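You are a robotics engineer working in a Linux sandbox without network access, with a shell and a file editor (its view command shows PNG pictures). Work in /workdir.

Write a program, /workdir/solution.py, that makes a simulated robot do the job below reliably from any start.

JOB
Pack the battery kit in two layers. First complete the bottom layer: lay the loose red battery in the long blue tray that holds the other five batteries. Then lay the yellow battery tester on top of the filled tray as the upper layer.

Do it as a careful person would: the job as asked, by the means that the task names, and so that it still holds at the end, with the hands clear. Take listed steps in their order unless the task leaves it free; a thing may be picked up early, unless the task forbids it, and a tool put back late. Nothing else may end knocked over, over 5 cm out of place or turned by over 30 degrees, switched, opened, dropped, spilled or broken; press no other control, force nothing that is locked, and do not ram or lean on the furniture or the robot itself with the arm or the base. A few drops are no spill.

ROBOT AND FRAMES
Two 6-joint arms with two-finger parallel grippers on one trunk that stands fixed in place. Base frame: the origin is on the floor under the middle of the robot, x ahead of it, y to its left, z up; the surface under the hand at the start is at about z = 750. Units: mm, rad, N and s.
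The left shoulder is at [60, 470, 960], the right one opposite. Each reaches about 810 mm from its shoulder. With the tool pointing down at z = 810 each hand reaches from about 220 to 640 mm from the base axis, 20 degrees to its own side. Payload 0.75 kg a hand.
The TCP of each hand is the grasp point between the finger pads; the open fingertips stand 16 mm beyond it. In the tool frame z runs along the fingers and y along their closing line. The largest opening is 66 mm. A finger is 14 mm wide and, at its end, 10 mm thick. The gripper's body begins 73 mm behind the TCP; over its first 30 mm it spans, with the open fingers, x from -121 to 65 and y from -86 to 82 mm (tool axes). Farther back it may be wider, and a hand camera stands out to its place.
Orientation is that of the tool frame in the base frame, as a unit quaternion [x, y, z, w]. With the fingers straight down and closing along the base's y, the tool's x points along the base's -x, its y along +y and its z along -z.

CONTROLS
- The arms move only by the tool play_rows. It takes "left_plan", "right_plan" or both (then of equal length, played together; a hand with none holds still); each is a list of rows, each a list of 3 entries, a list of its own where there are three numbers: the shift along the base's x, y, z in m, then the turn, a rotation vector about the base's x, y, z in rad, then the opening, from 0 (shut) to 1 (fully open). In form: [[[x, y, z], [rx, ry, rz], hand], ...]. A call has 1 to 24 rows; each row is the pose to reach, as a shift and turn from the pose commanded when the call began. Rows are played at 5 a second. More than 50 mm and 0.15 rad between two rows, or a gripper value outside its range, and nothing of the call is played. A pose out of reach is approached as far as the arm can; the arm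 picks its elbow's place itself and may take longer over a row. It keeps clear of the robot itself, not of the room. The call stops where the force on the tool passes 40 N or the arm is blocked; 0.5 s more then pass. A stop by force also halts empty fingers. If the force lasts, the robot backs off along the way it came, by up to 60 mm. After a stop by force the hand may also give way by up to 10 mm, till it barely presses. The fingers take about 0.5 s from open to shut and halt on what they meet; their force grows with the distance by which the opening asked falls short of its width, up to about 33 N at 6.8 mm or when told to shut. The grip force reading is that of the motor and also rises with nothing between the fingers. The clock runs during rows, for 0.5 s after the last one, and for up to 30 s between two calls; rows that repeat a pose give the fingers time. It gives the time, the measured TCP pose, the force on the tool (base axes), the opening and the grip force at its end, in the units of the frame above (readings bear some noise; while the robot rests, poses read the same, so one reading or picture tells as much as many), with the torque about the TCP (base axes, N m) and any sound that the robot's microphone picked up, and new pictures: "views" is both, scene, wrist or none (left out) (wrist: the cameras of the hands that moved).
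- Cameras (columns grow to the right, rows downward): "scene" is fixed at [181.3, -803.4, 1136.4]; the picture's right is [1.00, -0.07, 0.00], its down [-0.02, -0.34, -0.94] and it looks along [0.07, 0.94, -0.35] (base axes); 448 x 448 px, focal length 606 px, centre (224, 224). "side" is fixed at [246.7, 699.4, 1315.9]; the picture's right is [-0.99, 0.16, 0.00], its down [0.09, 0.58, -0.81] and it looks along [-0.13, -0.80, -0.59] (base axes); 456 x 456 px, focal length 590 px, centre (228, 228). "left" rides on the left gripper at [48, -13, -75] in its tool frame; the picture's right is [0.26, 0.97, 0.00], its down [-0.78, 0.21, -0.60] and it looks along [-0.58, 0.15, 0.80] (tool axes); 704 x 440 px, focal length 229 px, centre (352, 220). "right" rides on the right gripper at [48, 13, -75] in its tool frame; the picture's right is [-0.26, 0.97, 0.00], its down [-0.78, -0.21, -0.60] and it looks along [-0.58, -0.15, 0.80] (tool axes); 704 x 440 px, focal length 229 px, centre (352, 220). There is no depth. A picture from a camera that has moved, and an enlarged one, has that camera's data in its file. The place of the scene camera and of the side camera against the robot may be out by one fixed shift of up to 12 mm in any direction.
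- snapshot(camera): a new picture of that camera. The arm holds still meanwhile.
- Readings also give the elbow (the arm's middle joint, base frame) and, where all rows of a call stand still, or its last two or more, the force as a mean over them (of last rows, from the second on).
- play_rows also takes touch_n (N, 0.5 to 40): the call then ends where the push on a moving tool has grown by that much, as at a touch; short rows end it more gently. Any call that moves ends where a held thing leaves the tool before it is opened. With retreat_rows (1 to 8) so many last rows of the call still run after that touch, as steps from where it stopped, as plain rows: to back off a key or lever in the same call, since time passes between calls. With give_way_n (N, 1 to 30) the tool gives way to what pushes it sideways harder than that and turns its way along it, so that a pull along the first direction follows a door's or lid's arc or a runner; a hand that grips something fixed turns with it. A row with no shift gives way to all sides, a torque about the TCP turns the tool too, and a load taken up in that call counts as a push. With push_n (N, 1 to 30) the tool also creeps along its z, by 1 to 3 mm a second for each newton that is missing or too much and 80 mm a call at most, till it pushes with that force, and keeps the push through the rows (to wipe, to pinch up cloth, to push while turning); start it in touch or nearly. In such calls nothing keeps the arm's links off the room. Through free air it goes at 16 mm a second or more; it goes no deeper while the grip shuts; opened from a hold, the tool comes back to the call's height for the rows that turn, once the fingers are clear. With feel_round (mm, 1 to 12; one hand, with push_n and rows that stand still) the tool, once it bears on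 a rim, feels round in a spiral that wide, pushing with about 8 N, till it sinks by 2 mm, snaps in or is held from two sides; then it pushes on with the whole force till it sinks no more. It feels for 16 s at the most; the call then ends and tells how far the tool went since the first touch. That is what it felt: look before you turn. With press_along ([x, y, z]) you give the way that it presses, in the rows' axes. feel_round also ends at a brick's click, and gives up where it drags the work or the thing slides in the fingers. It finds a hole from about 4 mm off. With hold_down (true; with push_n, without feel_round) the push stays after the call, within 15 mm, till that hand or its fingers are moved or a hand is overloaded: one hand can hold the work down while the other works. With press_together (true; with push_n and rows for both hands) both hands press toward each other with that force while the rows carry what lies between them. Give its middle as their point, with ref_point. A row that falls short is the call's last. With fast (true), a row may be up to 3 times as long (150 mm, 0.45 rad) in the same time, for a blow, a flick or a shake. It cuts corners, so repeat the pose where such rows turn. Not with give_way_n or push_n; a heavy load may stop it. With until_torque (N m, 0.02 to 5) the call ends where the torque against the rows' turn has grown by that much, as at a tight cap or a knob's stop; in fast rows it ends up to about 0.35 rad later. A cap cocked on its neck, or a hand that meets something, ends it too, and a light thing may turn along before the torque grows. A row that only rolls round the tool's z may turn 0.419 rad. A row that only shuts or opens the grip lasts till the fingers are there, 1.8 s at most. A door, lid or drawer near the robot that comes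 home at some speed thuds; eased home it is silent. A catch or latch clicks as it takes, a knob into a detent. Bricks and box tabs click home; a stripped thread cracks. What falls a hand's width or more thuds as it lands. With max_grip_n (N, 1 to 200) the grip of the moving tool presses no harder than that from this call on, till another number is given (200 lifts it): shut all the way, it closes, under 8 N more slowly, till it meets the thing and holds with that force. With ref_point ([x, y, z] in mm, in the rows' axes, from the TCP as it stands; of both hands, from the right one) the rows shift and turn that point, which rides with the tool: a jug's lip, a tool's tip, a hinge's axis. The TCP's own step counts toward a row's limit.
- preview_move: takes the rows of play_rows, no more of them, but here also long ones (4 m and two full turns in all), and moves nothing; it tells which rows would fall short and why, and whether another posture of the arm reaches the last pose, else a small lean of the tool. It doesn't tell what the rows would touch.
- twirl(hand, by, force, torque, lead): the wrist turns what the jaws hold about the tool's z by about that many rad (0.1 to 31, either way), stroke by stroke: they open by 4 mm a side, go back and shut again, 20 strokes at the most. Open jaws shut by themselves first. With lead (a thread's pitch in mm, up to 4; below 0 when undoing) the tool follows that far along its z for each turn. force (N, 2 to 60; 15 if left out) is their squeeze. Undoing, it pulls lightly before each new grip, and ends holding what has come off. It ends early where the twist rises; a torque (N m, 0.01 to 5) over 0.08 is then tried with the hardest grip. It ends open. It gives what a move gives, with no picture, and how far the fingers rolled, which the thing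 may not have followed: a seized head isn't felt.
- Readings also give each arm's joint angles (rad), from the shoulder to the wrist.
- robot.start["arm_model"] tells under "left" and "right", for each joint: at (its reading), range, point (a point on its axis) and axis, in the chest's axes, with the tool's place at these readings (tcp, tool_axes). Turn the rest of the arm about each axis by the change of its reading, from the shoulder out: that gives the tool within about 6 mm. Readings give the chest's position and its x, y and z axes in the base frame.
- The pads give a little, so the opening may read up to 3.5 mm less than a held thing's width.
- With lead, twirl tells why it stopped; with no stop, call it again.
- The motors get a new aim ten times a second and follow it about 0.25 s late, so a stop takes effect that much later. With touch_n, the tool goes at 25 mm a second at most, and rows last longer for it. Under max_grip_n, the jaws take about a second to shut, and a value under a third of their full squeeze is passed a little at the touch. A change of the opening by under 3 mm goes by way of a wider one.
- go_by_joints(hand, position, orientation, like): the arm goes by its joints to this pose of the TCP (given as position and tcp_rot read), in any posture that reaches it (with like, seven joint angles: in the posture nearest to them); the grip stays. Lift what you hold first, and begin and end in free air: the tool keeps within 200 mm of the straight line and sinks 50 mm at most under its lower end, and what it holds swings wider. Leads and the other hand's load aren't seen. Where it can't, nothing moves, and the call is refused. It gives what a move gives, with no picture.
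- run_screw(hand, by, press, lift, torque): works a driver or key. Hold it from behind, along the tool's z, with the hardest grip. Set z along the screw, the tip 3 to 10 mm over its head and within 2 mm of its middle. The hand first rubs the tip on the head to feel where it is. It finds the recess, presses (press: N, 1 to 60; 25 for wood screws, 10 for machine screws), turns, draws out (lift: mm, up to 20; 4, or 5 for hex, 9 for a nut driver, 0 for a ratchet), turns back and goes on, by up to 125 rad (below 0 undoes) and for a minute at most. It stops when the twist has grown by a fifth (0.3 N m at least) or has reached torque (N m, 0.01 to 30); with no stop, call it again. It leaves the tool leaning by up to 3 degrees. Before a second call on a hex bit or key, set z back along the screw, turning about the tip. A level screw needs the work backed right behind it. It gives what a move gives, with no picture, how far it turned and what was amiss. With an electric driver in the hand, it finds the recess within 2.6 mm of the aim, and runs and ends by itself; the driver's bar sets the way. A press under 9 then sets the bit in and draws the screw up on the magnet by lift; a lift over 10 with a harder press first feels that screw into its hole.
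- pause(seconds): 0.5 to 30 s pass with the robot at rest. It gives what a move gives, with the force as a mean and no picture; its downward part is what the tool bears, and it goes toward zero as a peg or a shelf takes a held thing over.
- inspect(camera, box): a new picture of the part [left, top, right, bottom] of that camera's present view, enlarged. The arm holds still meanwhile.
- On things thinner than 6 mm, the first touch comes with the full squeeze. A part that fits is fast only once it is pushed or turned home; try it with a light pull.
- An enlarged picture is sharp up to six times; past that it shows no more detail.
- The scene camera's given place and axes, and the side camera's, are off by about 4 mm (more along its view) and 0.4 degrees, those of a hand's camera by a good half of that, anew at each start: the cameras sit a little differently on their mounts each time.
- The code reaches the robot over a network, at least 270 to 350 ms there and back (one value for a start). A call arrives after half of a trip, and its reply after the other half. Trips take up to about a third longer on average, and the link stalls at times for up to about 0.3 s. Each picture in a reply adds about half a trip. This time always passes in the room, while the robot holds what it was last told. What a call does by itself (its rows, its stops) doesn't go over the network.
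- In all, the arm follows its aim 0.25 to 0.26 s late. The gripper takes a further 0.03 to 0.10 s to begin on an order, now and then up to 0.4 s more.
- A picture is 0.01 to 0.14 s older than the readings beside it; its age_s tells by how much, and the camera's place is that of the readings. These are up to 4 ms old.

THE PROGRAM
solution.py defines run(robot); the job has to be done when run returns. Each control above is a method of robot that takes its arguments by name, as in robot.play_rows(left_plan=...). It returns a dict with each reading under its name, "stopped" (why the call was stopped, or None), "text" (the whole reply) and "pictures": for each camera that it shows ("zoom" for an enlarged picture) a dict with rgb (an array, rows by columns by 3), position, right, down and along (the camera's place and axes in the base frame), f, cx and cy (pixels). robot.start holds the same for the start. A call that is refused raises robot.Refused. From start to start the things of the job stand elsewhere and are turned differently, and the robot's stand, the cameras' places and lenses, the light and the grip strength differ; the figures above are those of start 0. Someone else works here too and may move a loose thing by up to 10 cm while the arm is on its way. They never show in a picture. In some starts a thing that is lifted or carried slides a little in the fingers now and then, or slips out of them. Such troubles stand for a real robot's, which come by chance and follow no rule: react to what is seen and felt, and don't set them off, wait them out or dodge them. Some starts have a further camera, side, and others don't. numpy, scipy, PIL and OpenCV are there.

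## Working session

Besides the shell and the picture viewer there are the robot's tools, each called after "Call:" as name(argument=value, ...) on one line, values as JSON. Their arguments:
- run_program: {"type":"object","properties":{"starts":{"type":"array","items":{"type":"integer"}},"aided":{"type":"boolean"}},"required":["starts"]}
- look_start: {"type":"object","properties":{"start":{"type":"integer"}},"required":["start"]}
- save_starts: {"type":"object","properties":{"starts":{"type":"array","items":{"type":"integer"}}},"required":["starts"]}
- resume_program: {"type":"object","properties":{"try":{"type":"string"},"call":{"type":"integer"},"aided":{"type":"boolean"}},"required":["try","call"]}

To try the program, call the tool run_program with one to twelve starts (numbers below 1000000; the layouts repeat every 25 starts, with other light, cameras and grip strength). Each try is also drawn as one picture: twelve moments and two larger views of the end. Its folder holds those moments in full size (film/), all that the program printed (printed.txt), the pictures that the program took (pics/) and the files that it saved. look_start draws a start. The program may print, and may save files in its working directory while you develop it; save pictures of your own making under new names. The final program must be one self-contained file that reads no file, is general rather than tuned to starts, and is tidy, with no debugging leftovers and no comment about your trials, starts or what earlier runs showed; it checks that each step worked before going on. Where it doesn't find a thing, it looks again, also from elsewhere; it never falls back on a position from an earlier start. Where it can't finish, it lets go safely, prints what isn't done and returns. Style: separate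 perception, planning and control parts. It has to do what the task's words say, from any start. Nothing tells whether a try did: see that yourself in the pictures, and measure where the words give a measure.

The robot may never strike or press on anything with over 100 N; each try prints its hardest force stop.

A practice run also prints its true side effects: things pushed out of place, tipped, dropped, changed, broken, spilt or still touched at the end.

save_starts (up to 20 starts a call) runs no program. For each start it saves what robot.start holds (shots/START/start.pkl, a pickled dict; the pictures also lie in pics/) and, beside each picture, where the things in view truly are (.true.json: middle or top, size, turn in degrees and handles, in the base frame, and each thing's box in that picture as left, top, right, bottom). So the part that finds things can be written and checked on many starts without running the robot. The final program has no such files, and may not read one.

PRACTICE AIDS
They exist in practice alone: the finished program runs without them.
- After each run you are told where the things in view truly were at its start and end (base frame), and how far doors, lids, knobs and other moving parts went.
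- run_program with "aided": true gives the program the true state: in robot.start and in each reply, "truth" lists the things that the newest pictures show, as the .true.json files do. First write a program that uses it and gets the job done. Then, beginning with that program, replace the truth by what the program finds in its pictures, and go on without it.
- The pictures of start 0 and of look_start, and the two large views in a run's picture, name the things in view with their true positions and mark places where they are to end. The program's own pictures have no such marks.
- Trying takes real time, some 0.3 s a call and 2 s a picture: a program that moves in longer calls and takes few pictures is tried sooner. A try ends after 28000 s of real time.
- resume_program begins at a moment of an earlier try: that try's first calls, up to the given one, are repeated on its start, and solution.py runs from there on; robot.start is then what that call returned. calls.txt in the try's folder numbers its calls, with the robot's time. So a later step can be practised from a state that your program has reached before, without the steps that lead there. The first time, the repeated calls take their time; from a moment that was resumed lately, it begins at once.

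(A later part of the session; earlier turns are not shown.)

```bash
cd /workdir && cat src/a_geometry.py src/b_perception.py
```

```text
"""Pack the battery kit: the red battery goes into the blue tray, the yellow tester on top of it.

Lengths are in mm and angles in rad. Things are found by colour, measured by fitting their outlines
to the hand cameras' pictures, and approached in stages with a fresh look before each one.
"""
import copy
import itertools
from dataclasses import dataclass, replace

import cv2
import numpy as np
from scipy.spatial.transform import Rotation

# ======================================================================================== geometry

DEG = np.pi / 180
UP = np.array([0.0, 0.0, 1.0])
TABLE_Z = 750.0
WORK_AREA = ((390, 0), (250, 500))      # middle and half size of the part of the table that is searched


def turn(vector):
    return Rotation.from_rotvec(np.asarray(vector, float)).as_matrix()


def turn_vector(matrix):
    return Rotation.from_matrix(matrix).as_rotvec()


def wrap(angle, period=2 * np.pi):
    return (angle + period / 2) % period - period / 2


def ramp(value, zero, one):
    return np.clip((value - zero) / (one - zero), 0, 1)


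class Pose:
    """A rigid placement: position t and rotation matrix R."""

    def __init__(self, t=(0, 0, 0), R=np.eye(3)):
        self.t, self.R = np.array(t, float), np.array(R, float)

    def __matmul__(self, other):
        return Pose(self.apply(other.t), self.R @ other.R)

    def inverse(self):
        return Pose(-self.t @ self.R, self.R.T)

    def apply(self, points):
        return np.asarray(points, float) @ self.R.T + self.t

    def shifted(self, shift):
        return Pose(self.t + shift, self.R)

    def nudged(self, step):
        """Shifted by step[:3] and turned on the spot by the rotation vector step[3:]."""
        return Pose(self.t + step[:3], turn(step[3:]) @ self.R)

    def angle_to(self, other):
        return np.linalg.norm(turn_vector(other.R @ self.R.T))

    @property
    def yaw(self):
        return np.arctan2(self.R[1, 0], self.R[0, 0])


def level(x, y, z, yaw):
    return Pose((x, y, z), turn(yaw * UP))


def axes_of(picture):
    """The camera's pose as a picture reports it."""
    axes = np.column_stack([picture["right"], picture["down"], picture["along"]])
    return Pose(picture["position"], Rotation.from_matrix(axes).as_matrix())


# ====================================================================================== perception

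def rounded_ring(x0, x1, half_width, radius, z):
    """Points round a rectangle with rounded corners at height z."""
    y = half_width - radius
    centres = np.repeat([(x1 - radius, y), (x0 + radius, y), (x0 + radius, -y), (x1 - radius, -y)], 5, 0)
    angles = (np.arange(4)[:, None] + np.linspace(0, 1, 5)).ravel() * np.pi / 2
    return np.c_[centres + radius * np.c_[np.cos(angles), np.sin(angles)], np.full(20, z)]


def bevelled_block(x0, x1, half_width, radius, z0, z1, bevel):
    return np.vstack([rounded_ring(x0 + inset, x1 - inset, half_width - inset, radius - inset, z)
                      for inset, z in ((bevel, z0), (0, z0 + bevel), (0, z1 - bevel), (bevel, z1))])


def disc(x, radius):
    angles = np.arange(24) * np.pi / 12
    return np.c_[np.full(24, x), radius * np.cos(angles), radius * np.sin(angles)]


class Shape:
    """The coloured part of a thing, as convex solids with marks of another colour on them."""
    name = colour = None
    solids = marks = ()
    footprint = None        # length and width of the coloured part
    levels = None           # heights, in the thing's frame, between which it has that footprint
    rest = 0.0              # height of the thing's origin over what it lies on
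    symmetric = True        # whether its outline is the same after half a turn
    leans = ()              # turns about its x and y, in degrees, at which it may be propped up

    def outlines(self, view, pose):
        """Closed lines in the thing's frame, each with 1 if the colour is inside it, else -1."""
        lines = []
        for parts, sign in ((self.solids, 1), (self.marks, -1)):
            for points in parts:
                pixels = view.project(pose.apply(points)).astype(np.float32)
                lines.append((points[cv2.convexHull(pixels, returnPoints=False).ravel()], sign))
        return lines

    def shows(self, points):
        """Which points of the outlines are modelled well enough to be fitted."""
        return np.ones(len(points), bool)

    def likeness(self, view, pose):
        """From 0 to 1, how much what has this outline in the picture is like the thing otherwise."""
        return 1.0

    def upright(self, pose):
        """The same placement, with any roll that makes no difference to the thing taken out."""
        return pose


class Tray(Shape):
    name, colour = "tray", "blue"
    solids = [np.vstack([rounded_ring(inset - 100, 100 - inset, 42.6 - inset, 10 - inset, z)
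                         for inset, z in ((0.8, 3.2), (0, 18.3), (1, 20))])]
    body = solids[0]
    footprint, levels = (200, 85), (3, 19)
    inside = np.array([94.0, 37.0])     # half length and half width of its floor
    floor, rim = 3.7, 20.0


class Tester(Shape):
    """The origin is the middle of its underside; x points to the end with the button."""
    name, colour = "tester", "yellow"
    solids = [bevelled_block(x0, x1, 24.95, 2.5, 6.4, top, 1.65)
              for x0, x1, top in ((6.4, 57.5, 26.5), (-52.5, 52.5, 23.1), (-57.5, -47.2, 25.9))]
    marks = [rounded_ring(13.1, 27.0, 18.9, 0.05, 26.55),
             np.vstack([rounded_ring(34.13, 49.87, 7.87, 7.87, z) for z in (26.5, 29.2)])]
    body = bevelled_block(-57.5, 57.5, 25, 2.5, 0, 27, 1)
    footprint, levels = (115, 50), (8, 23)
    symmetric, leans = False, ((0, 0), (-20, 0), (20, 0), (0, -12), (0, 12))
    width, middle = 50.0, np.array([0.0, 0.0, 14.0])


class Battery(Shape):
    """The origin is on the axis, in the middle of the red sleeve; x points to the black band."""
    name, colour = "battery", "red"
    radius, half_sleeve, plus_face = 7.0, 18.55, 30.1
    body = np.vstack([disc(x, 7.0) for x in (-19, 31)])
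    footprint, levels, rest = (36, 13), (-4.5, 4.5), 7.0
    symmetric, leans = False, ((0, -15), (0, 15))
    width, middle = 14.0, np.array([6.0, 0.0, 0.0])

    def facing_arc(self, eye, x, share=1.0):
        """Points round the battery at x, over that share of the side which faces the eye."""
        half_angle = np.arccos(min(self.radius / np.hypot(eye[1], eye[2]), 0.9))
        angles = np.arctan2(eye[2], eye[1]) + half_angle * share * np.linspace(-1, 1, 15)
        return np.c_[np.full(15, x), self.radius * np.cos(angles), self.radius * np.sin(angles)]

    def outlines(self, view, pose):
        eye = pose.inverse().apply(view.pose.t)
        minus, band = (self.facing_arc(eye, x) for x in (-self.half_sleeve, self.half_sleeve))
        if eye[0] < -self.half_sleeve:      # the red is seen to reach round to the metal end face
            minus[2:-2] = minus[2:-2] * (1, 0.8, 0.8) - (0.5, 0, 0)
        lines = [(np.vstack([minus, band[::-1]]), 1)]
        if eye[0] - self.plus_face > 0.15 * np.linalg.norm(eye):
            lines.append((disc(self.plus_face, self.radius), 1))
        return lines

    def likeness(self, view, pose):
        """How black the band is."""
        eye = pose.inverse().apply(view.pose.t)
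        sleeve, band = (view.brightness(pose.apply(np.vstack([self.facing_arc(eye, x, 0.6) for x in xs])))
                        for xs in ((-14, -4, 4, 14), (21, 24, 27)))
        return np.nan_to_num(ramp(band / sleeve, 0.7, 0.1), nan=0.0)

    def upright(self, pose):
        across = np.cross(UP, pose.R[:, 0])
        across /= np.linalg.norm(across)
        return Pose(pose.t, np.column_stack([pose.R[:, 0], across, np.cross(pose.R[:, 0], across)]))


class Fingers(Shape):
    """Both fingers in the tool frame, at a given opening."""
    name, colour = "fingers", "dark"
    tip_z = 16.6
    TIP = [(7.9, 0, tip_z), (-2.3, 0, tip_z), (8, 1.4, tip_z), (-2.3, 1.4, tip_z),
           (16, 0, -25), (-6.2, 0, -25), (16.7, 19, -25), (-6.2, 19, -25)]
    BULK = [(8, 0, 17), (-3, 0, 17), (8, 2, 17), (-3, 2, 17), (18, 0, -28), (19, 24, -28),
            (-12, 24, -28), (20, 0, -62), (-25, 0, -62), (20, 45, -62), (-25, 45, -62)]

    def __init__(self, opening):
        self.solids, self.bulk = ([(np.array(points) + (0, opening / 2, 0)) * (1, side, 1)
                                   for side in (-1, 1)] for points in (self.TIP, self.BULK))
        self.bulk.append(np.array(list(itertools.product((-121, -20), (-90, 90), (-55, -73)))))

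    def shows(self, points):
        return points[:, 2] > -12


TRAY, TESTER, BATTERY = Tray(), Tester(), Battery()


class Frame:
    """What a camera takes in from a pose, and a mask of the parts that nothing is known to hide."""

    def __init__(self, picture, pose, pivot):
        self.pose, self.pivot = pose, pivot     # the pose's error is a turn about the pivot
        self.focal = picture["f"]
        self.centre = np.array([picture["cx"], picture["cy"]]) - 0.5
        self.size = np.array(np.shape(picture["rgb"])[1::-1])
        self.unhide()

    def unhide(self):
        self.open = np.pad(np.ones(self.size[::-1] - 6, np.float32), 3)

    def project(self, points):
        local = (np.asarray(points, float) - self.pose.t) @ self.pose.R
        return self.centre + self.focal * local[..., :2] / np.maximum(local[..., 2:], 1)

    def scale_at(self, point):
        """Pixels per mm at that point."""
        return self.focal / max((point - self.pose.t) @ self.pose.R[:, 2], 30)

    @staticmethod
    def sample(image, pixels):
        grid = pixels.astype(np.float32).reshape(len(pixels), -1, 2)
        values = cv2.remap(image, grid, None, cv2.INTER_LINEAR, borderMode=cv2.BORDER_REPLICATE)
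        return values.reshape(pixels.shape[:-1] + image.shape[2:])

    def clear(self, pixels):
        return self.sample(self.open, pixels) > 0.5

    def hide(self, points):
        """Marks what lies behind the convex hull of these points as hidden."""
        hull = cv2.convexHull(self.project(points).clip(-2e4, 2e4).astype(np.int32))
        cv2.fillConvexPoly(self.open, hull, 0)
        cv2.polylines(self.open, [hull], True, 0, int(5 + self.focal / 80))

    def box_round(self, points, margin):
        """The part of the picture that holds these points, with a margin in mm."""
        pixels = self.project(points)
        border = margin * self.scale_at(points.mean(0))
        low, high = np.clip([pixels.min(0) - border, pixels.max(0) + border], 0, self.size)
        size = np.maximum(high - low, self.size / 7)
        low = np.clip((low + high - size) / 2, 0, self.size - size)
        high = low + size
        return [int(value) for value in (*low, *high)]


class View(Frame):
    """A picture, with how much each of its pixels has of the colours that are looked for."""
    WOOD = np.array([0.10, 0.08])       # log(red / green) and log(green / blue) of the table top

    def __init__(self, picture, pose, pivot, cast):
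        super().__init__(picture, pose, pivot)
        self.rgb = np.asarray(picture["rgb"], np.float32)
        logs = np.log(cv2.GaussianBlur(self.rgb, (0, 0), 0.6) + 8)
        self.chroma = (-np.diff(logs, axis=2) - cast).astype(np.float32)
        red_green, green_blue = self.chroma.transpose(2, 0, 1)
        self.colours = {
            "red": ramp(red_green, 0.33, 0.6) * ramp(green_blue, 0.45, 0.28),
            "yellow": ramp(green_blue, 0.3, 0.7) * ramp(red_green, 0.55, 0.4),
            "blue": ramp(red_green + green_blue, 0.08, -0.17),
            "dark": logs.max(2) / -1.2}

    def brightness(self, points):
        """The median brightness at those of the points that are in view; NaN if too few are."""
        pixels = self.project(points)
        pixels = pixels[self.clear(pixels)]
        return np.median(self.sample(self.rgb, pixels).max(1)) if len(pixels) > 8 else np.nan

    def seen_from(self, tool):
        """The same view, with its places given in the tool's frame."""
        view = copy.copy(self)
        view.pose, view.pivot = tool.inverse() @ self.pose, np.zeros(3)
        return view

    def colour_cast(self):
        """How far the table's colour in this picture is from its usual one."""
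        pixels = self.project(plane_grid((380, 0), (130, 350), 10, TABLE_Z))
        pixels = pixels[self.clear(pixels)]
        if len(pixels) < 50:
            return np.zeros(2)
        light = self.sample(self.rgb, pixels).max(1)
        wood = self.sample(self.chroma, pixels[light >= np.median(light)])
        return np.clip(np.median(wood, 0) - self.WOOD, -0.15, 0.15)


def plane_grid(centre, half_size, cell, z):
    """Points of a level plane, rows along y and columns along x."""
    xs, ys = (np.arange(c - h, c + h, cell) for c, h in zip(centre, half_size))
    x, y = np.meshgrid(xs, ys)
    return np.dstack([x, y, np.full(x.shape, z)])


def spread(shift, angle):
    """Variances of a pose: of its shift along and its turn about x, y and z."""
    return np.r_[np.ones(3) * shift, np.ones(3) * angle] ** 2


def true_to_reported(error, pivot):
    """The change of frame from true places to those at which a hand with that error finds them."""
    return Pose(pivot) @ Pose(pivot).nudged(error).inverse()


@dataclass
class Belief:
    """A joint Gaussian estimate of a thing's pose and of the error in the camera's reported pose."""
    pose: Pose
    error: np.ndarray       # the shift and the turn that take the reported pose to the true one
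    covariance: np.ndarray  # of the thing's six numbers, then of the error's
    support: float = 0.0    # share of the visible outline that lay on an edge of the thing's colour
    visible: float = 0.0    # share of the outline that was in view
    strain: float = 0.0     # how far the picture drew it from the prior, in standard deviations

    @classmethod
    def about(cls, pose, variances, error=np.zeros(6), error_covariance=1e-10 * np.eye(6)):
        covariance = np.diag(np.r_[variances, np.zeros(6)])
        covariance[6:, 6:] = error_covariance
        return cls(pose, error, covariance)

    def stepped(self, step):
        return replace(self, pose=self.pose.nudged(step[:6]), error=self.error + step[6:])

    def in_view(self, view):
        return true_to_reported(self.error, view.pivot) @ self.pose

    @property
    def confirmed(self):
        return self.support > 0.7 and self.visible > 0.25 and self.strain < 5


def outline_samples(view, shape, pose):
    """Visible points of the shape's outline, their normals in the picture, and the share in view."""
    lines = [(line, sign, view.project(pose.apply(line))) for line, sign in shape.outlines(view, pose)]
    points, normals, in_view, in_all = [], [], 0.0, 1e-9
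    for line, sign, corners in lines:
        steps = np.linalg.norm(np.roll(line, -1, 0) - line, axis=1)
        sides = np.roll(corners, -1, 0) - corners
        count = int(np.clip(np.linalg.norm(sides, axis=1).sum() / 4, 24, 200))
        ends = np.cumsum(steps)
        arc = (np.arange(count) + 0.5) * ends[-1] / count
        k = np.searchsorted(ends, arc)
        left = ((ends[k] - arc) / steps[k])[:, None]
        samples = left * line[k] + (1 - left) * np.roll(line, -1, 0)[k]
        pixels = view.project(pose.apply(samples))
        outward = np.sign(cv2.contourArea(corners.astype(np.float32), True)) * sides[k, ::-1] * (1, -1)
        outward /= np.linalg.norm(outward, axis=1, keepdims=True) + 1e-9
        outer = shape.shows(samples)
        for other, other_sign, polygon in lines:
            if other is not line and sign == other_sign:
                polygon = polygon.astype(np.float32)
                outer &= np.array([cv2.pointPolygonTest(polygon, tuple(p), True) < 0.5 for p in pixels])
        seen = outer & view.clear(pixels)
        points.append(samples[seen])
        normals.append(sign * outward[seen])
        in_view += seen.mean() * ends[-1]
        in_all += outer.mean() * ends[-1]
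    return np.vstack(points), np.vstack(normals), in_view / in_all


def find_edges(view, colour, pixels, normals, reach):
    """Along each normal, the offset at which the colour ends, and how clearly it does."""
    offsets = np.arange(-reach - 5, reach + 5.1, 0.5)
    tracks = pixels[:, None] + offsets[:, None] * normals[:, None]
    sideways = (normals[:, ::-1] * (-1, 1))[:, None]
    amount, rgb = (sum(view.sample(image, tracks + k * sideways) for k in (-1, 0, 1)) / 3
                   for image in (view.colours[colour], view.rgb))
    total = np.cumsum(np.pad(amount, ((0, 0), (1, 0))), 1)
    k = np.arange(10, len(offsets) - 10)
    drop = (total[:, k] - total[:, k - 6] - total[:, k + 7] + total[:, k + 1]) / 6
    drop *= view.clear(tracks)[:, k]
    best = np.argmax(drop * (1 - 0.3 * (offsets[k] / reach) ** 2), 1)
    rows = np.arange(len(pixels))
    window = k[best, None] + np.arange(-3, 4)
    slope = (np.gradient(rgb, axis=1) ** 2).sum(2)[rows[:, None], window] + 1e-6
    slope = np.maximum(slope - 0.4 * slope.max(1, keepdims=True), 0)
    return (slope * offsets[window]).sum(1) / slope.sum(1), drop[rows, best]


def fit(view, shape, prior, reach_mm=10):
    """Updates a belief by moving the shape's outline onto the picture's edges, coarse to fine."""
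    scale = view.scale_at(prior.in_view(view).t)
    noise = 0.4 + 0.04 * scale
    stiffness = np.linalg.inv(prior.covariance)
    step, probes = np.zeros(12), 1e-4 * np.eye(12)
    for reach in np.geomspace(np.clip(reach_mm * scale, 5, 80), 3, 8):
        pose = prior.stepped(step).in_view(view)
        points, normals, visible = outline_samples(view, shape, pose)
        if len(points) < 10:
            return replace(prior, support=0.0, visible=0.0)
        pixels = view.project(pose.apply(points))
        offsets, clearness = find_edges(view, shape.colour, pixels, normals, reach)
        edges = pixels + offsets[:, None] * normals

        def misfit(trial):
            moved = view.project(prior.stepped(trial).in_view(view).apply(points))
            return ((moved - edges) * normals).sum(1)

        for _ in range(2):
            residual = misfit(step)
            jacobian = np.column_stack([misfit(step + probe) - residual for probe in probes]) / 1e-4
            weight = (clearness > 0.25) / (1 + (residual / max(noise, reach / 4)) ** 2)
            weight *= 20 * visible / len(points) / max(noise, reach / 8) ** 2
            information = stiffness + (jacobian.T * weight) @ jacobian
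            step = step - np.linalg.solve(information, stiffness @ step + jacobian.T @ (weight * residual))
    support = np.mean((clearness > 0.25) & (abs(misfit(step)) < 2.5 * noise))
    return replace(prior.stepped(step), covariance=np.linalg.inv(information), support=support,
                   visible=visible, strain=np.sqrt(step @ stiffness @ step))


def search(view, shape, to_reported, centre, half_size, base_z=TABLE_Z):
    """Level poses in a region at which the colour's footprint matches the shape's, best first."""
    length, width = shape.footprint
    cell = max(1.5, width / 16)
    layers = []
    for height in shape.levels:
        grid = plane_grid(centre, half_size, cell, base_z + shape.rest + height)
        pixels = view.project(to_reported.apply(grid))
        layers.append(view.sample(view.colours[shape.colour], pixels) * view.clear(pixels))
    footprint = np.minimum(*layers)

    border = 8 + width / 5
    count = int(np.hypot(length / 2 + border, width / 2 + border) / cell)
    x, y = np.meshgrid(*[np.arange(-count, count + 1) * cell] * 2)
    yaws, scores = np.arange(0, np.pi, 7.5 * DEG), []
    for yaw in yaws:
        outside = np.maximum(abs(x * np.cos(yaw) + y * np.sin(yaw)) - length / 2,
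                             abs(y * np.cos(yaw) - x * np.sin(yaw)) - width / 2)
        inner, ring = outside < 0, (outside > border / 4) & (outside < border)
        kernel = inner / inner.sum() - 2 * ring / ring.sum()
        scores.append(cv2.filter2D(footprint, -1, kernel.astype(np.float32), borderType=cv2.BORDER_CONSTANT))
    best, best_yaw = np.max(scores, 0), yaws[np.argmax(scores, 0)]
    poses = []
    while len(poses) < 4 and best.max() > 0.2:
        row, column = np.unravel_index(best.argmax(), best.shape)
        poses.append(level(*grid[row, column, :2], base_z + shape.rest, best_yaw[row, column]))
        cv2.circle(best, (int(column), int(row)), int(0.6 * length / cell), 0, -1)
    return poses


def identify(view, shape, priors):
    """Fits the shape either way round from each prior; gives the best that the picture bears out, or None.

    The first priors are the likeliest, so a later one has to fit clearly better."""
    best, best_score = None, 0.0
    for rank, prior in enumerate(priors):
        half_turn = np.r_[0, 0, 0, np.pi * prior.pose.R[:, 2], np.zeros(6)]
        for start in [prior] if shape.symmetric else [prior, prior.stepped(half_turn)]:
            belief = fit(view, shape, start)
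            likeness = shape.likeness(view, belief.in_view(view)) if belief.confirmed else 0
            score = likeness + belief.support - 0.06 * min(rank, 2)
            if likeness > 0.2 and score > best_score:
                best, best_score = belief, score
        if best and best.support > 0.88:
            break
    return best


def widest_gap(view, tray):
    """The pose, in the tray's frame, of the middle of the freest place for a battery across it."""
    grid = plane_grid((0, 0), TRAY.inside, 1, TRAY.floor + BATTERY.rest)
    pixels = view.project(tray.apply(grid))
    chroma, seen = view.sample(view.chroma, pixels), view.clear(pixels)
    unlike_floor = np.linalg.norm(chroma - np.median(chroma[seen], 0), axis=2) > 0.17
    taken = (unlike_floor | ~seen) & (abs(grid[..., 1]) < 26)
    taken = cv2.morphologyEx(taken.astype(np.uint8), cv2.MORPH_OPEN, np.ones((5, 5), np.uint8))
    taken[:, [0, -1]] = 1
    room = cv2.distanceTransform(1 - taken, cv2.DIST_L2, 5)
    axis = np.outer(np.linspace(-22, 22, 12), (1, 0, 0))

    def worth(pose):
        clearance = view.sample(room, pose.apply(axis)[:, :2] + TRAY.inside)
        return clearance.min() + 0.5 * clearance[4:8].min() - 0.02 * abs(pose.t[0]) - 3 * abs(pose.yaw - np.pi / 2)

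    return max((level(x, 0, grid[0, 0, 2], yaw * DEG) for x in range(-80, 81, 2) for yaw in range(60, 121, 5)),
               key=worth)
```

```bash
cd /workdir && cat src/c_planning.py
```

```text
# ======================================================================================== planning

DOWN = np.diag([-1.0, 1.0, -1.0])       # the tool pointing down, with its camera on the robot's side
FULL_OPENING = 66.0
CARRY = 55.0                            # how high over the table a thing is carried
HOVER = 31.0                            # how high over the table the fingers or the load are lined up


@dataclass(frozen=True)
class Handling:
    """How a thing is taken and laid down."""
    opening: float          # of the fingers on the way down to it
    release: float          # of the fingers when they let it go
    tip_height: float       # of the fingertips over what it lies on
    pitches: tuple          # leans of the tool along the thing to choose from, in degrees
    rolls: tuple            # leans across it
    max_tilt: float         # by which it may be off level as it is laid down


HANDLING = {BATTERY: Handling(32, 22, 1.3, (0, -8, 8, 16, 24), (0, -5, 5, -10, 10, -15, 15), 16 * DEG),
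            TESTER: Handling(66, 62, 5.5, range(-10, 41, 5), (0, -4, 4), 11 * DEG)}


def tool_axes(heading, lean=np.zeros(3)):
    return turn(heading * UP) @ turn(lean) @ DOWN


def heading_and_lean(tool):
    """The inverse of tool_axes."""
    _, _, z, w = Rotation.from_matrix(tool.R @ DOWN).as_quat()
    heading = wrap(2 * np.arctan2(z, w))
    return heading, turn_vector(turn(-heading * UP) @ tool.R @ DOWN)


def mirrored(points):
    return np.vstack([points, np.array(points) * (1, -1, 1)])


def fingertips(opening):
    return mirrored([(x, opening / 2 + 2, Fingers.tip_z) for x in (-7, 7)])


def hand_points(opening):
    """Points that bound the fingers and the gripper's body, in the tool frame."""
    y = opening / 2
    fingers = [(side * x, reach, z) for side in (-1, 1) for x, reach, z in
               ((8, y + 11, 16), (15, y + 26, -15), (15, y + 26, -35), (29, y + 26, -55), (29, 59, -68))]
    return mirrored(fingers + [(x, side, z) for x in (65, 0, -121) for side in (0, 86) for z in (-73, -103)])


def raised_to(tool, points, floor_z, direction=UP):
    """The tool shifted along that direction till the lowest of its points is at floor_z."""
    return tool.shifted(direction * (floor_z - tool.apply(points)[:, 2].min()) / direction[2])


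class Arm:
    """What poses one arm can take, and how it gets from one to the next."""
    UPPER, FORE, HAND = 305.9, 300.0, 200.0
    EASY, REACH = 545.0, 578.0                  # from shoulder to wrist; farther out, friction reads as a push
    PLATFORM_X, PLATFORM_Z = 178.0, 845.0       # the robot's own platform, with a margin

    def __init__(self, side):
        self.sign = 1 if side == "left" else -1
        self.shoulder = np.array([60.0, 470.0 * self.sign, 960.0])

    def wrist(self, tool):
        """The wrist's middle, from the shoulder."""
        return tool.t - self.HAND * tool.R[:, 2] - self.shoulder

    def azimuth(self, tool):
        x, y, _ = self.wrist(tool)
        return np.arctan2(y, x)

    def twist(self, tool):
        return wrap(heading_and_lean(tool)[0] - self.azimuth(tool))

    def wrist_angles(self, tool):
        """The forearm's roll, the wrist's bend and the hand's roll."""
        wrist = self.wrist(tool)
        span = np.linalg.norm(wrist)
        elbow = np.arccos(min((span ** 2 + self.FORE ** 2 - self.UPPER ** 2) / (2 * span * self.FORE), 1))
        forearm = turn(self.azimuth(tool) * UP) @ turn((0, np.arccos(wrist[2] / span) + elbow, 0))
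        return Rotation.from_matrix(forearm.T @ tool.R).as_euler("ZYZ")

    def eased(self, tool, reach=REACH, back=0.0):
        """The pose leant toward the shoulder as far as is needed to reach it, and that lean.

        With back, it is then drawn back by so much along the fingers."""
        inward, length = self.shoulder - tool.t, self.HAND + back
        distance = np.linalg.norm(inward)
        allowed = np.arccos(np.clip((distance ** 2 + length ** 2 - reach ** 2) / (2 * distance * length), -1, 1))
        lean = max(np.arccos(np.clip(-tool.R[:, 2] @ inward / distance, -1, 1)) - allowed, 0)
        axis = np.cross(inward, tool.R[:, 2])
        return Pose(tool.t, turn(lean * axis / np.linalg.norm(axis)) @ tool.R) @ Pose((0, 0, -back)), lean

    def span(self, tool):
        return np.linalg.norm(self.wrist(tool))

    def effort(self, tool):
        """What speaks against a pose: a stretched arm and a twisted wrist."""
        return (max(self.span(tool) - self.EASY, 0) / 25) ** 2 + (self.twist(tool) / 2) ** 2

    def can_take(self, tool, opening, slack=0.0):
        """Whether the joints allow the pose, and the hand is clear of the platform and the table."""
        roll, bend, spin = self.wrist_angles(tool) / DEG
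        points = tool.apply(hand_points(opening))
        body = points[hand_points(opening)[:, 2] < -60]
        return (abs(roll) < 100 + slack and 20 - slack < bend < 115 + slack
                and max(abs(spin), abs(self.twist(tool)) / DEG) < 158 + slack
                and body[:, 2].min() > TABLE_Z + 28 - slack
                and not np.any((points[:, 0] < self.PLATFORM_X - slack) & (points[:, 2] < self.PLATFORM_Z - slack)))

    def path(self, start, goal, stride):
        """Poses along a straight line, gentle at both ends, that keep the hand's roll in its range."""
        (heading, lean), (_, last_lean) = heading_and_lean(start), heading_and_lean(goal)
        swing = self.twist(goal) - self.twist(start) + wrap(self.azimuth(goal) - self.azimuth(start))
        rows = max(np.linalg.norm(goal.t - start.t) / stride, (abs(swing) + np.linalg.norm(last_lean - lean)) / 0.11)
        speeds = np.minimum(np.arange(1, np.ceil(rows) + 3), 2)
        shares = np.cumsum(np.minimum(speeds, speeds[::-1]))
        poses = [Pose(start.t + share * (goal.t - start.t),
                      tool_axes(heading + share * swing, lean + share * (last_lean - lean)))
                 for share in shares / shares[-1]]
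        return [self.eased(pose, self.REACH + 3)[0] for pose in poses]

    def lookouts(self):
        """Poses from which the camera sees a part of the table; the hand rests at the first."""
        places = ((290, 380, 0), (330, 330, -90), (400, 280, 0), (340, 150, 0), (330, 200, 90), (240, 250, 0))
        return [self.eased(Pose((x, y * self.sign, 1000), tool_axes(heading * DEG * self.sign)), self.EASY)[0]
                for x, y, heading in places]

    def over(self, pose, distance):
        """A pose that points at a long thing from a distance, so that it lies across the picture."""
        tools = [Pose(pose.t, tool_axes(pose.yaw + side * np.pi / 2)) for side in (-1, 1)]
        return self.eased(min(tools, key=self.effort), self.EASY, distance)[0]


@dataclass(frozen=True)
class Grip:
    """A way to hold a thing across its middle."""
    shape: Shape
    flip: float
    pitch: float
    roll: float

    def tool_for(self, thing):
        """The tool's pose for taking the thing where it lies."""
        handling, thing = HANDLING[self.shape], self.shape.upright(thing)
        axes = tool_axes(self.flip, (0, -self.pitch, 0)) @ turn((self.roll, 0, 0))
        floor_z = handling.tip_height - self.shape.rest
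        return thing @ raised_to(Pose(self.shape.middle, axes), fingertips(handling.opening), floor_z, -axes[:, 2])


def squared(shape, held):
    """A thing's pose in the tool frame once the shut fingers have centred and aligned it."""
    along = held.R[:, 0] * (1, 0, 1) / np.linalg.norm(held.R[::2, 0])
    across = np.array([0.0, -np.sign(along[0]), 0.0])
    axes = np.column_stack([along, across, np.cross(along, across)])
    return Pose(held.apply(shape.middle) * (1, 0, 1) - axes @ shape.middle, axes)


def berths(shape, gap):
    """Poses in the tray's frame at which the thing may end, each with what speaks against it."""
    if shape is BATTERY:
        return [(gap @ level(0, 0, 0, flip) @ Pose(-shape.middle), 0.0) for flip in (0, np.pi)]
    layer = TRAY.floor + BATTERY.width
    lengthwise = [(level(x, y, layer, flip), (x / 10) ** 2 + (y / 4) ** 2)
                  for x in (0, -6, 6, -12, 12) for y in (0, -4, 4) for flip in (0, np.pi)]
    # A hand that can't reach these lays it across the rims, from where the other hand takes it on.
    return lengthwise + [(level(x, 0, TRAY.rim, side * np.pi / 2), 15.0) for x in (0, -40, 40) for side in (-1, 1)]


def tool_for_laying(arm, shape, held, place, to_reported):
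    """The tool's pose, as it will be reported, that lays the held thing at a place; and its tilt."""
    tool = place @ held.inverse()
    pivot = tool.t
    tool, tilt = arm.eased(to_reported(pivot) @ tool)
    lowest = np.vstack([held.apply(shape.body), fingertips(HANDLING[shape].release) + 1.8 * UP])
    floor_z = place.apply(shape.middle)[2] - shape.middle[2] - shape.rest
    return to_reported(pivot) @ raised_to(to_reported(pivot).inverse() @ tool, lowest, floor_z), tilt


def best_berth(arm, shape, held, tray, options, to_reported, slack=0.0):
    """The cost and pose of the best berth that the arm can lay the held thing in, or None."""
    handling, best = HANDLING[shape], None
    for berth, cost in sorted(options, key=lambda option: option[1]):
        if best and cost >= best[0]:
            break
        tool, tilt = tool_for_laying(arm, shape, held, tray @ berth, to_reported)
        if tilt < handling.max_tilt + slack * DEG / 2 and arm.can_take(tool, handling.release, slack):
            cost += (3 * tilt / handling.max_tilt) ** 2 + arm.effort(tool)
            best = (cost, berth) if best is None or cost < best[0] else best
    return best


def best_grip(arm, shape, thing, tray, options, to_reported):
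    """The cost and grip with which the arm best takes the thing and lays it in a berth, or None."""
    handling, choices = HANDLING[shape], []
    for flip, pitch in itertools.product((0, np.pi), handling.pitches):
        for roll in handling.rolls:
            grip = Grip(shape, flip, pitch * DEG, roll * DEG)
            tool = grip.tool_for(thing)
            reported = to_reported(tool.t) @ tool
            if arm.eased(reported)[1] == 0 and arm.can_take(reported, handling.opening):
                berth = best_berth(arm, shape, squared(shape, tool.inverse() @ thing), tray, options, to_reported)
                cost = (pitch / 20) ** 2 + (roll / 6) ** 2 + arm.effort(reported)
                choices += [(cost + berth[0], grip)] if berth else []
                break
    return min(choices, key=lambda choice: choice[0], default=None)


def tray_viewpoint(arm, goal, start, tray, frame_at, opening):
    """A pose on the way to a goal from which the camera sees an end and a side of the tray past the load."""
    heading = turn(heading_and_lean(goal)[0] * UP)

    def worth(tool):
        points, _, visible = outline_samples(frame_at(tool), TRAY, tray)
        ends, left, right = (min(np.sum(part), 8) for part in
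                             (abs(points[:, 0]) > 97, points[:, 1] > 41, points[:, 1] < -41))
        detour = np.linalg.norm(tool.t - start.t) + np.linalg.norm(goal.t - tool.t)
        return visible + ends / 16 + (left + right) / 32 - detour / 500

    shifts = itertools.product(range(-150, 61, 30), range(-105, 106, 35), [0])
    tools = [tool for tool, lean in (arm.eased(goal.shifted(heading @ shift)) for shift in shifts)
             if lean < 12 * DEG and arm.can_take(tool, opening) and tool.t[0] < max(start.t[0], goal.t[0]) + 35]
    return max(tools + [goal], key=worth)


def is_packed(shape, thing, tray):
    """Whether the battery lies on the tray's floor, or the tester level on top of the tray."""
    pose = tray.inverse() @ thing
    x, y, z = pose.apply(shape.middle * (1, 1, 0))
    if shape is BATTERY:
        return (abs(x) < TRAY.inside[0] and abs(y) < TRAY.inside[1]
                and z < TRAY.floor + shape.rest + 6 and abs(pose.R[2, 0]) < np.sin(12 * DEG))
    return (abs(x) < 22 and abs(y) < 13 and abs(z - TRAY.rim) < 7
            and pose.R[2, 2] > np.cos(6 * DEG) and abs(wrap(pose.yaw, np.pi)) < 12 * DEG)
```

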